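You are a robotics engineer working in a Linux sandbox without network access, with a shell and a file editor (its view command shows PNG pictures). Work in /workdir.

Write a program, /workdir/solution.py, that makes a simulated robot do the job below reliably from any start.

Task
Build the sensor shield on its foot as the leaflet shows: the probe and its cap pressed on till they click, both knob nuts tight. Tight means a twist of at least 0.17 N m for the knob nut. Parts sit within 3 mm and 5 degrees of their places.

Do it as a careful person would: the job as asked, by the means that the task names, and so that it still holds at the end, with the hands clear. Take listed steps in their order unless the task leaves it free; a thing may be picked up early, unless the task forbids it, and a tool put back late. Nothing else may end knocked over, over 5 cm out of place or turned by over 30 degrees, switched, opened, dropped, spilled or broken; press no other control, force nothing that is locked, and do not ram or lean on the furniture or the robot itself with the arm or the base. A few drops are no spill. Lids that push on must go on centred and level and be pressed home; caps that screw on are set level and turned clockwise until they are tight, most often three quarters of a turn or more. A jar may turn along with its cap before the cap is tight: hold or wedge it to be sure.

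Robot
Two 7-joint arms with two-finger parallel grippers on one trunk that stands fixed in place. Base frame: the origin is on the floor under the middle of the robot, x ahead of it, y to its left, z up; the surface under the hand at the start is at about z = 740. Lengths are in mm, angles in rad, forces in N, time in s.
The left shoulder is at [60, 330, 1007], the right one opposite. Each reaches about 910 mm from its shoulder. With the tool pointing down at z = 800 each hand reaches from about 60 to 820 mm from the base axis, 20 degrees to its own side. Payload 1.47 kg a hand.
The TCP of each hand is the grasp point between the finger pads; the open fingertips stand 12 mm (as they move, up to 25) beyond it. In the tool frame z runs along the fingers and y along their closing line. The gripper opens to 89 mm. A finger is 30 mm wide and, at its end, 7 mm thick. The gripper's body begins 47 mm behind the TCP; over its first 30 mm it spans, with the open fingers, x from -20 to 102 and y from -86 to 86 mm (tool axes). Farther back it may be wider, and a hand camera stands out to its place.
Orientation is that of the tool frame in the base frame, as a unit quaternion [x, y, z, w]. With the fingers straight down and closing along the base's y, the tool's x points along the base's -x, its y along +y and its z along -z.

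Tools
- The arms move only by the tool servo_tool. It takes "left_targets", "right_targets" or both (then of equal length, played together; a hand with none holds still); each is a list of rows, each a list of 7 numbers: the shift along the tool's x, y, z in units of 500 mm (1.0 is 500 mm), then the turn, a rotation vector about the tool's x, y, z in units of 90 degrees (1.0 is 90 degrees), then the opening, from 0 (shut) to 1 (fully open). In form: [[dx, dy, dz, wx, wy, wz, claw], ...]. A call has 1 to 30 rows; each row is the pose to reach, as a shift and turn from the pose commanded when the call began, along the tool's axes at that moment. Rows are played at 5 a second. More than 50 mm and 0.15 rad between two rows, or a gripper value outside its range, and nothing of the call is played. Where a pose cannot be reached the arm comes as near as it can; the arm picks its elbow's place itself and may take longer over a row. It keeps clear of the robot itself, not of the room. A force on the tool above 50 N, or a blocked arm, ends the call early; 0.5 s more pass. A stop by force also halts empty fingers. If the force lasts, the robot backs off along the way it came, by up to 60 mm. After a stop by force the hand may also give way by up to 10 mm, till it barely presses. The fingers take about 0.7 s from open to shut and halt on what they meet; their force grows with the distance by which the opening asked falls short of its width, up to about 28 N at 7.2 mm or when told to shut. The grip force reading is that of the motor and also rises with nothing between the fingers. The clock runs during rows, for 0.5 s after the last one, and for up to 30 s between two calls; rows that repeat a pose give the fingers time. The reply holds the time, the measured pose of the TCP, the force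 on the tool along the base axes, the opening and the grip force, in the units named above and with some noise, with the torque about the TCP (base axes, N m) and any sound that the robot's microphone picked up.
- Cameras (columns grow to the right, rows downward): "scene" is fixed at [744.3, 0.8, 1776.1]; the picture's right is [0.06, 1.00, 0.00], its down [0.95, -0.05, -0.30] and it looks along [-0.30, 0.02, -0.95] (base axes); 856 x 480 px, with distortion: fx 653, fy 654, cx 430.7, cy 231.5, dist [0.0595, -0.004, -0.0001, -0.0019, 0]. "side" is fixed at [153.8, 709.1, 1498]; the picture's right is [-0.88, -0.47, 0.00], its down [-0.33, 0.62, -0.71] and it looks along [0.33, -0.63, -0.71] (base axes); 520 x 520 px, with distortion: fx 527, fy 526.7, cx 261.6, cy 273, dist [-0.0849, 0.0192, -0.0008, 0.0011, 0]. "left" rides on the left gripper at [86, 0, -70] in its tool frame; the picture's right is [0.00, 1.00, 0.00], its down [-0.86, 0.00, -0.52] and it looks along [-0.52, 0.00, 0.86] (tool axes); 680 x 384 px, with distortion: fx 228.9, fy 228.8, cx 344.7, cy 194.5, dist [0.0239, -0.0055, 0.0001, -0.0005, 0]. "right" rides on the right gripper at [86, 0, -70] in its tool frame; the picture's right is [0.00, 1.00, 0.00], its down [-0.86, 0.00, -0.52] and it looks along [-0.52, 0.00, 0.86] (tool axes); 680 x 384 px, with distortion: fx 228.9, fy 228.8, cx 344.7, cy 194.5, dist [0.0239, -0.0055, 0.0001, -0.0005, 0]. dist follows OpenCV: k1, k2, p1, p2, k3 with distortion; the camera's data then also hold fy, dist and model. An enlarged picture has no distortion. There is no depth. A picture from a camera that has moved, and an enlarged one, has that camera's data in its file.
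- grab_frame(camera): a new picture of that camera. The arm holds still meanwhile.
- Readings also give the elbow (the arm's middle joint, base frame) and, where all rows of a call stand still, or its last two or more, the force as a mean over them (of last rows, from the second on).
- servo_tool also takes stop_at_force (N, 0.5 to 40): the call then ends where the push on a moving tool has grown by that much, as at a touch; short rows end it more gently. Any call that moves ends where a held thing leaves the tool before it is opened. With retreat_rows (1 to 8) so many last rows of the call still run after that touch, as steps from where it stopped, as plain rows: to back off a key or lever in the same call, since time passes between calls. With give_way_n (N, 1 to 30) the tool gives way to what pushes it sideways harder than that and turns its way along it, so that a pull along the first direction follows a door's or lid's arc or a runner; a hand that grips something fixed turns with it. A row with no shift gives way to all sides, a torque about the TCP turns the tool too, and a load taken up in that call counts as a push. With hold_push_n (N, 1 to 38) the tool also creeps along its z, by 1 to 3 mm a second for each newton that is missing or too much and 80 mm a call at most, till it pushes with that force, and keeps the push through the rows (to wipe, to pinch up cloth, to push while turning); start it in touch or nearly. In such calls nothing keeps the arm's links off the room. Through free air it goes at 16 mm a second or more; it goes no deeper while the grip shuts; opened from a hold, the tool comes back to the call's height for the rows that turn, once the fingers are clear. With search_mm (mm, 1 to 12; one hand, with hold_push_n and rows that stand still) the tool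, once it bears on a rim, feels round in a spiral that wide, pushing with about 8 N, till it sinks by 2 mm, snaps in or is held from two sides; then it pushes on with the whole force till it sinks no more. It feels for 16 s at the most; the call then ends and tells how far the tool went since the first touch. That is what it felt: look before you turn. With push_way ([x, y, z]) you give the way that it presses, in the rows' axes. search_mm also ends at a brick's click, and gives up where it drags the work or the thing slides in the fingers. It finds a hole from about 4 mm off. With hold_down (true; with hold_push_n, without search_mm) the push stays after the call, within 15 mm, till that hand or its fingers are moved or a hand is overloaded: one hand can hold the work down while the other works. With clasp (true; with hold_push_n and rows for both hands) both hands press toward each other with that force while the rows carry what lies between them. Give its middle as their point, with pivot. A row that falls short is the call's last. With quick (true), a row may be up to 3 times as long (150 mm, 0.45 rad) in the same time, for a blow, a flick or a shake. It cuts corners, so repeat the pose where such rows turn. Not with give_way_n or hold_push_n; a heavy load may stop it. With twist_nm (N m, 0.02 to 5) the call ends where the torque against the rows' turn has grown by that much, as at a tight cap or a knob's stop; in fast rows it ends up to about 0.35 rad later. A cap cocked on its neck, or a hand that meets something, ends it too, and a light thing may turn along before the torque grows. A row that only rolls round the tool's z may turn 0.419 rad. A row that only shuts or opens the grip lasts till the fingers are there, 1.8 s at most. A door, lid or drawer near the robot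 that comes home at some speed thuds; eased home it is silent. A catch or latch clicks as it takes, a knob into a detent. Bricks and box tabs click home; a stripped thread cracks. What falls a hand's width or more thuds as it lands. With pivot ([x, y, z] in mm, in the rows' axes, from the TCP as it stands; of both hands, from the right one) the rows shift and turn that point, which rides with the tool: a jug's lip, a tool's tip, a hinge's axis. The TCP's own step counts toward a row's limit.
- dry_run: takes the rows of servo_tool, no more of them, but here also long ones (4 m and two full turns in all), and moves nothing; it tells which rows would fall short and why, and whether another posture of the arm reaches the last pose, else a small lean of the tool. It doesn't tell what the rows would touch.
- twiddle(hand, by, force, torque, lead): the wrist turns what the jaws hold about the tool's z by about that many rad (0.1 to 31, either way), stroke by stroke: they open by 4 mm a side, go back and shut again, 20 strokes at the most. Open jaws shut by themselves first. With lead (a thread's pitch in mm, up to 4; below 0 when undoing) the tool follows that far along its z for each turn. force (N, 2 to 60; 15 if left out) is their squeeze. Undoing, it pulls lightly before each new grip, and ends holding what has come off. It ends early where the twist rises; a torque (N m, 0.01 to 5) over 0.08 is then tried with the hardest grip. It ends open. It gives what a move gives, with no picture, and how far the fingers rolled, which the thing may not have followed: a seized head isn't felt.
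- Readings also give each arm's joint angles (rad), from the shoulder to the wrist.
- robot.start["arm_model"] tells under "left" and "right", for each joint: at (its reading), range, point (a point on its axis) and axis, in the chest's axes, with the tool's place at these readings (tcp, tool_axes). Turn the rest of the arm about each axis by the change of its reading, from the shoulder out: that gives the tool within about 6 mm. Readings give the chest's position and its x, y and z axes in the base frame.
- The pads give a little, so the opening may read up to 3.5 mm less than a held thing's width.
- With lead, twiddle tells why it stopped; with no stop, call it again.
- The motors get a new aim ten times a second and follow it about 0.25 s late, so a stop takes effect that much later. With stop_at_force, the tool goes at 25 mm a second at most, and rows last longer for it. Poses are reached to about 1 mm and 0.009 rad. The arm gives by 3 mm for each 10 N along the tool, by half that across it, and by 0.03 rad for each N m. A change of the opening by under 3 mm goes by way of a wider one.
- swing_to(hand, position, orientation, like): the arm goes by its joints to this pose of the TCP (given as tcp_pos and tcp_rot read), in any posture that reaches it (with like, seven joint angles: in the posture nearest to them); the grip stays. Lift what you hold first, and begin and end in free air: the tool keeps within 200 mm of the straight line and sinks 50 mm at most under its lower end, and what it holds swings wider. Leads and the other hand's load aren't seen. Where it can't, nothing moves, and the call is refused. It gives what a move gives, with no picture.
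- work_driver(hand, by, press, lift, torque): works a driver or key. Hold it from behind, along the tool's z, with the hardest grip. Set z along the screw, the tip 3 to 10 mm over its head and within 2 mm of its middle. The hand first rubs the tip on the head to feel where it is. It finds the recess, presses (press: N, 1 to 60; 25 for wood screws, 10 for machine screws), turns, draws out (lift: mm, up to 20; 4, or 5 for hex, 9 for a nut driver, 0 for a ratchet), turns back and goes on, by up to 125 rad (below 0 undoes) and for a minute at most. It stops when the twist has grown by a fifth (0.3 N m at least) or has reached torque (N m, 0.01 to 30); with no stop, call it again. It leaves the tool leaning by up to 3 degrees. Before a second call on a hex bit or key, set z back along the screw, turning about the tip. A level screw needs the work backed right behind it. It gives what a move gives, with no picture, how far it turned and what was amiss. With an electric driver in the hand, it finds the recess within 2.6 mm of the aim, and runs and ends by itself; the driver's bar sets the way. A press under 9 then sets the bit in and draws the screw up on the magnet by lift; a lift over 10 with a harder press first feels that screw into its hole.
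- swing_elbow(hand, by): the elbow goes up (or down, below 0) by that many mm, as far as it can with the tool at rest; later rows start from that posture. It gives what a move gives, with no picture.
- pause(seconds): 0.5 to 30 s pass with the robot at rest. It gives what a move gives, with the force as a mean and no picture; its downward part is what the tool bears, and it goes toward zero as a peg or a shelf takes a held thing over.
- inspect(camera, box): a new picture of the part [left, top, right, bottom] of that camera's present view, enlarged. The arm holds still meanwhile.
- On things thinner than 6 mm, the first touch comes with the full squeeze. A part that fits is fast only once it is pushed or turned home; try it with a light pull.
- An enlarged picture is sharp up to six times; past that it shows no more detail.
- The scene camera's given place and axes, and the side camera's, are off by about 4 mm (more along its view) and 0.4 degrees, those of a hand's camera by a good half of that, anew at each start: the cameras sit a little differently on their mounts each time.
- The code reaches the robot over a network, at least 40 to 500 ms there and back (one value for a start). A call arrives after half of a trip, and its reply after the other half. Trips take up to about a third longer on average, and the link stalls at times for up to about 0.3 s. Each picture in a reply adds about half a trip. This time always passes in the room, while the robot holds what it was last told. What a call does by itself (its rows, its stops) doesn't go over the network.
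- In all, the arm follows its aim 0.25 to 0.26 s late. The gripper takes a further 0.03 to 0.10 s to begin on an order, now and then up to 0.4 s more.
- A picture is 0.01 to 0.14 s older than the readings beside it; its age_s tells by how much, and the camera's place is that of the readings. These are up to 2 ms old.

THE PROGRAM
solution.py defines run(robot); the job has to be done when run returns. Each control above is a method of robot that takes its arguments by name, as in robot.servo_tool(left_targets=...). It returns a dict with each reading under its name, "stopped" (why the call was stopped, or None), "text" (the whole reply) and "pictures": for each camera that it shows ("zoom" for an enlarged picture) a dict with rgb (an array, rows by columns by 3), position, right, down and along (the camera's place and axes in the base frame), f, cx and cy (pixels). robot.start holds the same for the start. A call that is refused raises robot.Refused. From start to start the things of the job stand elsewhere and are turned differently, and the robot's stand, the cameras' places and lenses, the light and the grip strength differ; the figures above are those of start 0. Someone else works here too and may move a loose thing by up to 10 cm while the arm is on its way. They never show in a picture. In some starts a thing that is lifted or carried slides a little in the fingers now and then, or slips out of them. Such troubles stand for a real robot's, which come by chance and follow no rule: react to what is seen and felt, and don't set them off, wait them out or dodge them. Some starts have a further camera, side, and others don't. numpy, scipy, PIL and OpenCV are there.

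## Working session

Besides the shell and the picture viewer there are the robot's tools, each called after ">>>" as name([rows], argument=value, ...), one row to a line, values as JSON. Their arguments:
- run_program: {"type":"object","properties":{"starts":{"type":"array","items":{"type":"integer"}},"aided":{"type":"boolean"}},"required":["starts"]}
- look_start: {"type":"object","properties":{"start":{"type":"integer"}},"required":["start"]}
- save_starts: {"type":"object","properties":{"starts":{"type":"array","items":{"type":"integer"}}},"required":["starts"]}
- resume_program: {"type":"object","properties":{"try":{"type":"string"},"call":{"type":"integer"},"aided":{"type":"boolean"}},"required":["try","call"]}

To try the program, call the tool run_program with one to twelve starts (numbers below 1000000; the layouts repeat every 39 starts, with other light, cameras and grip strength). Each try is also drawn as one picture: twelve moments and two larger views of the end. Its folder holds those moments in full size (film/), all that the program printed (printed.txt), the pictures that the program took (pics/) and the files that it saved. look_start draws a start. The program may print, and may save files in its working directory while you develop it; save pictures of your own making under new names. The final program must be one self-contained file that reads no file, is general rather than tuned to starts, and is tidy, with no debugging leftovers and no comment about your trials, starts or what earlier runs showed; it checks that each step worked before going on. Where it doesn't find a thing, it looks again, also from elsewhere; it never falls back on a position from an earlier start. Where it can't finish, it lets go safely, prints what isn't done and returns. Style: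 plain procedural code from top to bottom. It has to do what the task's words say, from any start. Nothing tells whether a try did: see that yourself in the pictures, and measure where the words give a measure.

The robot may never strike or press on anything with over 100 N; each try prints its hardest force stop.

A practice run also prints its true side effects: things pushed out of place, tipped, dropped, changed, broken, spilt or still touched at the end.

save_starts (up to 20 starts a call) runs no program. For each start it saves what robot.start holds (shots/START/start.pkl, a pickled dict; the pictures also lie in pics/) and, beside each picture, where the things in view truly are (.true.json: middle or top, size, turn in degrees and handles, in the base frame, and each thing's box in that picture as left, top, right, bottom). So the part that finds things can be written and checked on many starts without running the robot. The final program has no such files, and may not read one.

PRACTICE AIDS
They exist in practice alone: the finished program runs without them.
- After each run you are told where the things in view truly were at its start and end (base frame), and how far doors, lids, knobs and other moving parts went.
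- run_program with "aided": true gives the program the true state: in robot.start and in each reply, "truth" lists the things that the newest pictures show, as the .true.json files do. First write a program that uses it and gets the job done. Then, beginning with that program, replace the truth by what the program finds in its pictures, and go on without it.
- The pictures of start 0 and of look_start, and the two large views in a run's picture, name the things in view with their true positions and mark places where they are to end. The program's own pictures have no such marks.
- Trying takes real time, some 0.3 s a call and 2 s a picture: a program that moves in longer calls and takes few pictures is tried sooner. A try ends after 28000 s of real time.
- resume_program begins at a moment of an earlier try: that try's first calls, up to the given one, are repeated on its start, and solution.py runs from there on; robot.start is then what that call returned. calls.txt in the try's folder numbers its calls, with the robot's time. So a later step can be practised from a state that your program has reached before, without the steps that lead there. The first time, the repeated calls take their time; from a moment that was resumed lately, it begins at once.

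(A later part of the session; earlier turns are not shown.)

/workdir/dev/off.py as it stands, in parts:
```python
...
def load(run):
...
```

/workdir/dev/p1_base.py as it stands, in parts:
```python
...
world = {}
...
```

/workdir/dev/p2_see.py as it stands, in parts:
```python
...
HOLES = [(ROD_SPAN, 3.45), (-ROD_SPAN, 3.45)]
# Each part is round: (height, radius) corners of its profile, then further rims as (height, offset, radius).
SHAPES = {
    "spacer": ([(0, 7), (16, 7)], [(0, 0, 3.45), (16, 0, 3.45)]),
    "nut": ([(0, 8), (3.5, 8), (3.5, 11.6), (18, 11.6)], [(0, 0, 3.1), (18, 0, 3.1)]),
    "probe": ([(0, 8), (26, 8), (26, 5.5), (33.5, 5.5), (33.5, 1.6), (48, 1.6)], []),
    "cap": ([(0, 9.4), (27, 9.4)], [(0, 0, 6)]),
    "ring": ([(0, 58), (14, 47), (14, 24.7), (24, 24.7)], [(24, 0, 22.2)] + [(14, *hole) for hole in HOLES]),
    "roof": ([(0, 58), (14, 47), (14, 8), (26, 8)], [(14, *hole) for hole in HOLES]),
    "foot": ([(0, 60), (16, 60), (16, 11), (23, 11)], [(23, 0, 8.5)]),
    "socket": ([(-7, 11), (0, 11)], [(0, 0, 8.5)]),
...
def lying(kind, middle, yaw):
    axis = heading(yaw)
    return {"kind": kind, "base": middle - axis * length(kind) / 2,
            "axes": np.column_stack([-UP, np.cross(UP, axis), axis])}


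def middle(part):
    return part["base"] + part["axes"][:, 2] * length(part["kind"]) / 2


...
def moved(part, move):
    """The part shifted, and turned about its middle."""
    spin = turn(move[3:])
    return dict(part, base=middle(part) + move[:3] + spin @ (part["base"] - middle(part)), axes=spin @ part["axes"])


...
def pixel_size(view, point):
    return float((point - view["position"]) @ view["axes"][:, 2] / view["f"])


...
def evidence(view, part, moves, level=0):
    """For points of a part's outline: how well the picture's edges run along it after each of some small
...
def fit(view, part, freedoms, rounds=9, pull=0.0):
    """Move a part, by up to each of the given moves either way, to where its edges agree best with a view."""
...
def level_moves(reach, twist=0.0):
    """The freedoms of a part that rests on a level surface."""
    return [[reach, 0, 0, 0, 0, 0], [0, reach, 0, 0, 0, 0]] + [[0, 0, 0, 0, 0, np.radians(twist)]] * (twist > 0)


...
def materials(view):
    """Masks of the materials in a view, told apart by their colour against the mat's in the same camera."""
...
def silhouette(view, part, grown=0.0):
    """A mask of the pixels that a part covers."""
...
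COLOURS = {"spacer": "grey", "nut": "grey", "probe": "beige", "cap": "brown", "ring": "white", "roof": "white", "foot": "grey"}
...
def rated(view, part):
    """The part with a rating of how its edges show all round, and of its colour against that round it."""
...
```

View /workdir/m.png

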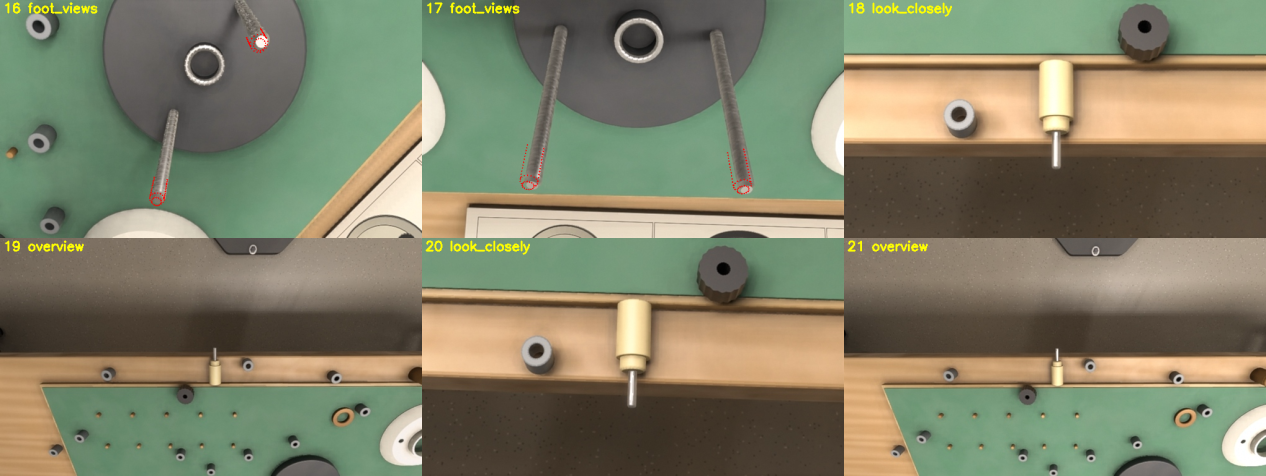

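```bash
cd /workdir; python - <<'EOF'
p='/workdir/dev/p2_see.py';s=open(p).read()
i=s.index('SHAPES = {');j=s.index('    "foot": (')
s=s[:i]+'''SHAPES = {
    "spacer": ([(0, 7), (16, 7)], [(0, 0, 3.5), (16, 0, 3.5)]),
    "nut": ([(0, 7.7), (3.8, 7.7), (3.8, 11.35), (18, 11.35)], [(0, 0, 3.8), (18, 0, 3.1)]),
    "probe": ([(0, 8), (25.8, 8), (25.8, 5.8), (31.8, 5.7), (31.8, 1.7), (47.8, 1.7)], []),
    "cap": ([(0, 9.45), (25, 9.45), (28, 9.3)], [(0, 0, 6)]),
    "ring": ([(0, 58.3), (14.4, 47.2), (14.4, 25.1), (24, 25.1)], [(24, 0, 22.4)] + [(14.4, *hole) for hole in HOLES]),
    "roof": ([(0, 58.3), (14.4, 47.2), (14.4, 8), (25.5, 8)], [(14.4, *hole) for hole in HOLES]),
'''+s[j:]
open(p,'w').write(s)
EOF
cat > dev/t6.py <<'EOF'
exec(open('/workdir/dev/off.py').read())
for run in ('014_start18','014_start37','014_start21','014_start0'):
    V=load('runs/'+run)
    for i,v in enumerate(V):
        if (v['tag']=='look_closely' or i in(19,21) and run.endswith('18')) and not(run.endswith('t0') and i>62):
            c=v['position']+v['axes']@np.array([(340-v['cx'])/v['f'],(192-v['cy'])/v['f'],1])*180
            p=min(v['known'],key=lambda p:np.linalg.norm(middle(p)-c)) if not run.endswith('18') else lying('probe',np.array([427.3,-133.9,748]),180)
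            if p['kind'] in('spacer','ring'): continue
            if p['kind']=='nut' and run.endswith('37') and i>70: p=moved(p,np.r_[0,0,0,np.pi,0,0])
            p=fit(v,p,level_moves(2,0 if abs(p['axes'][2,2])>.7 else 4));m=materials(v);ins=silhouette(v,p,-.7);ar=silhouette(v,p,3.5)&~silhouette(v,p,1.2)
            ev=[evidence(v,p,np.zeros((1,6)),l) for l in(1,3,5)]
            t=np.log((v['rgb'][ins].astype(float)+4)/world[v['hand']]['mat colour']);red,blue=t[:,0]-t[:,1]-.3,t[:,2]-t[:,1]-.18
            print(run[-2:],i,p['kind'],f"px {pixel_size(v,middle(p)):.2f} rating {rated(v,p)['rating']:.2f} edges",np.array([e[0][0]@e[1] for e in ev]),'in',{k:round(float(x[ins].mean()),2) for k,x in m.items() if x[ins].mean()>.1},f"around {m[COLOURS[p['kind']]][ar].mean():.2f} warm {np.median(.66*red-.75*blue):.2f} pink {np.median(.75*red+.66*blue):.2f}",np.median(v['rgb'][ins],0))
EOF
python dev/t6.py
```

```text
18 18 probe px 0.28 rating 0.29 edges [0.47 0.36 0.25] in {'beige': 0.49, 'grey': 0.49, 'white': 0.48} around 0.06 warm 0.15 pink -0.10 [254. 248. 186.]
18 19 probe px 0.83 rating 0.20 edges [0.33 0.22 0.12] in {'beige': 0.88} around 0.08 warm 0.24 pink -0.08 [208. 184. 140.]
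18 20 probe px 0.29 rating 0.38 edges [0.47 0.37 0.25] in {'beige': 0.67, 'grey': 0.31, 'white': 0.28} around 0.06 warm 0.22 pink -0.09 [247. 220. 165.]
18 21 probe px 0.84 rating 0.20 edges [0.32 0.22 0.13] in {'beige': 0.73, 'grey': 0.23, 'white': 0.23} around 0.10 warm 0.22 pink -0.09 [245. 219. 165.]
18 28 probe px 0.28 rating 0.36 edges [0.46 0.36 0.25] in {'beige': 0.66, 'grey': 0.32, 'white': 0.29} around 0.07 warm 0.22 pink -0.09 [248. 220. 164.]
18 30 probe px 0.28 rating 0.32 edges [0.47 0.37 0.26] in {'beige': 0.55, 'grey': 0.42, 'white': 0.4} around 0.06 warm 0.18 pink -0.10 [254. 239. 178.]
18 32 probe px 0.28 rating 0.34 edges [0.47 0.37 0.26] in {'beige': 0.58, 'grey': 0.4, 'white': 0.37} around 0.06 warm 0.20 pink -0.10 [254. 234. 174.]
18 40 probe px 0.29 rating 0.36 edges [0.47 0.36 0.25] in {'beige': 0.63, 'grey': 0.35, 'white': 0.32} around 0.05 warm 0.21 pink -0.10 [253. 228. 170.]
18 42 probe px 0.28 rating 0.40 edges [0.48 0.38 0.26] in {'beige': 0.72, 'grey': 0.27, 'white': 0.24} around 0.07 warm 0.22 pink -0.08 [233. 208. 154.]
37 16 probe px 0.18 rating 0.40 edges [0.44 0.36 0.26] in {'beige': 0.95, 'dark': 0.19} around 0.00 warm 0.26 pink -0.16 [102.  93.  65.]
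37 19 cap px 0.15 rating 0.56 edges [0.6  0.48 0.36] in {'beige': 0.1, 'brown': 0.9, 'grey': 0.37, 'dark': 0.48} around 0.00 warm 0.52 pink -0.11 [114.  82.  48.]
37 64 roof px 0.47 rating 0.44 edges [0.48 0.35 0.23] in {'grey': 1.0, 'white': 0.93} around 0.00 warm 0.04 pink -0.00 [221. 208. 193.]
37 67 nut px 0.16 rating 0.39 edges [0.45 0.36 0.25] in {'mat': 0.16, 'grey': 0.84, 'dark': 0.67} around 0.00 warm 0.01 pink 0.02 [71. 66. 63.]
37 73 nut px 0.23 rating 0.32 edges [0.44 0.35 0.26] in {'wood': 0.14, 'grey': 0.94, 'dark': 0.99} around 0.38 warm 0.03 pink 0.03 [60. 54. 51.]
37 75 nut px 0.22 rating 0.38 edges [0.4  0.33 0.25] in {'mat': 0.24, 'grey': 0.76, 'dark': 1.0} around 0.00 warm 0.01 pink -0.01 [39. 37. 35.]
21 18 probe px 0.20 rating 0.48 edges [0.52 0.41 0.28] in {'beige': 0.96} around 0.05 warm 0.29 pink -0.08 [145.  143.  109.5]
21 21 cap px 0.18 rating 0.49 edges [0.54 0.44 0.32] in {'beige': 0.14, 'brown': 0.86, 'grey': 0.1, 'dark': 0.46} around 0.00 warm 0.53 pink -0.08 [104.  85.  55.]
21 73 roof px 0.47 rating 0.48 edges [0.54 0.41 0.26] in {'grey': 1.0, 'white': 0.95} around 0.00 warm 0.07 pink 0.02 [195. 204. 203.]
21 76 nut px 0.21 rating 0.46 edges [0.52 0.41 0.28] in {'wood': 0.27, 'grey': 0.95, 'dark': 1.0} around 0.03 warm 0.03 pink 0.04 [44. 46. 48.]
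21 82 nut px 0.19 rating 0.34 edges [0.53 0.43 0.3 ] in {'wood': 0.15, 'grey': 0.99, 'dark': 0.35} around 0.05 warm 0.03 pink 0.03 [71. 76. 80.]
t0 18 probe px 0.18 rating 0.44 edges [0.48 0.38 0.27] in {'beige': 0.95} around 0.00 warm 0.28 pink -0.15 [144. 134.  89.]
t0 21 cap px 0.20 rating 0.47 edges [0.51 0.41 0.33] in {'brown': 0.98, 'dark': 0.42} around 0.01 warm 0.53 pink -0.09 [130.  98.  55.]
```

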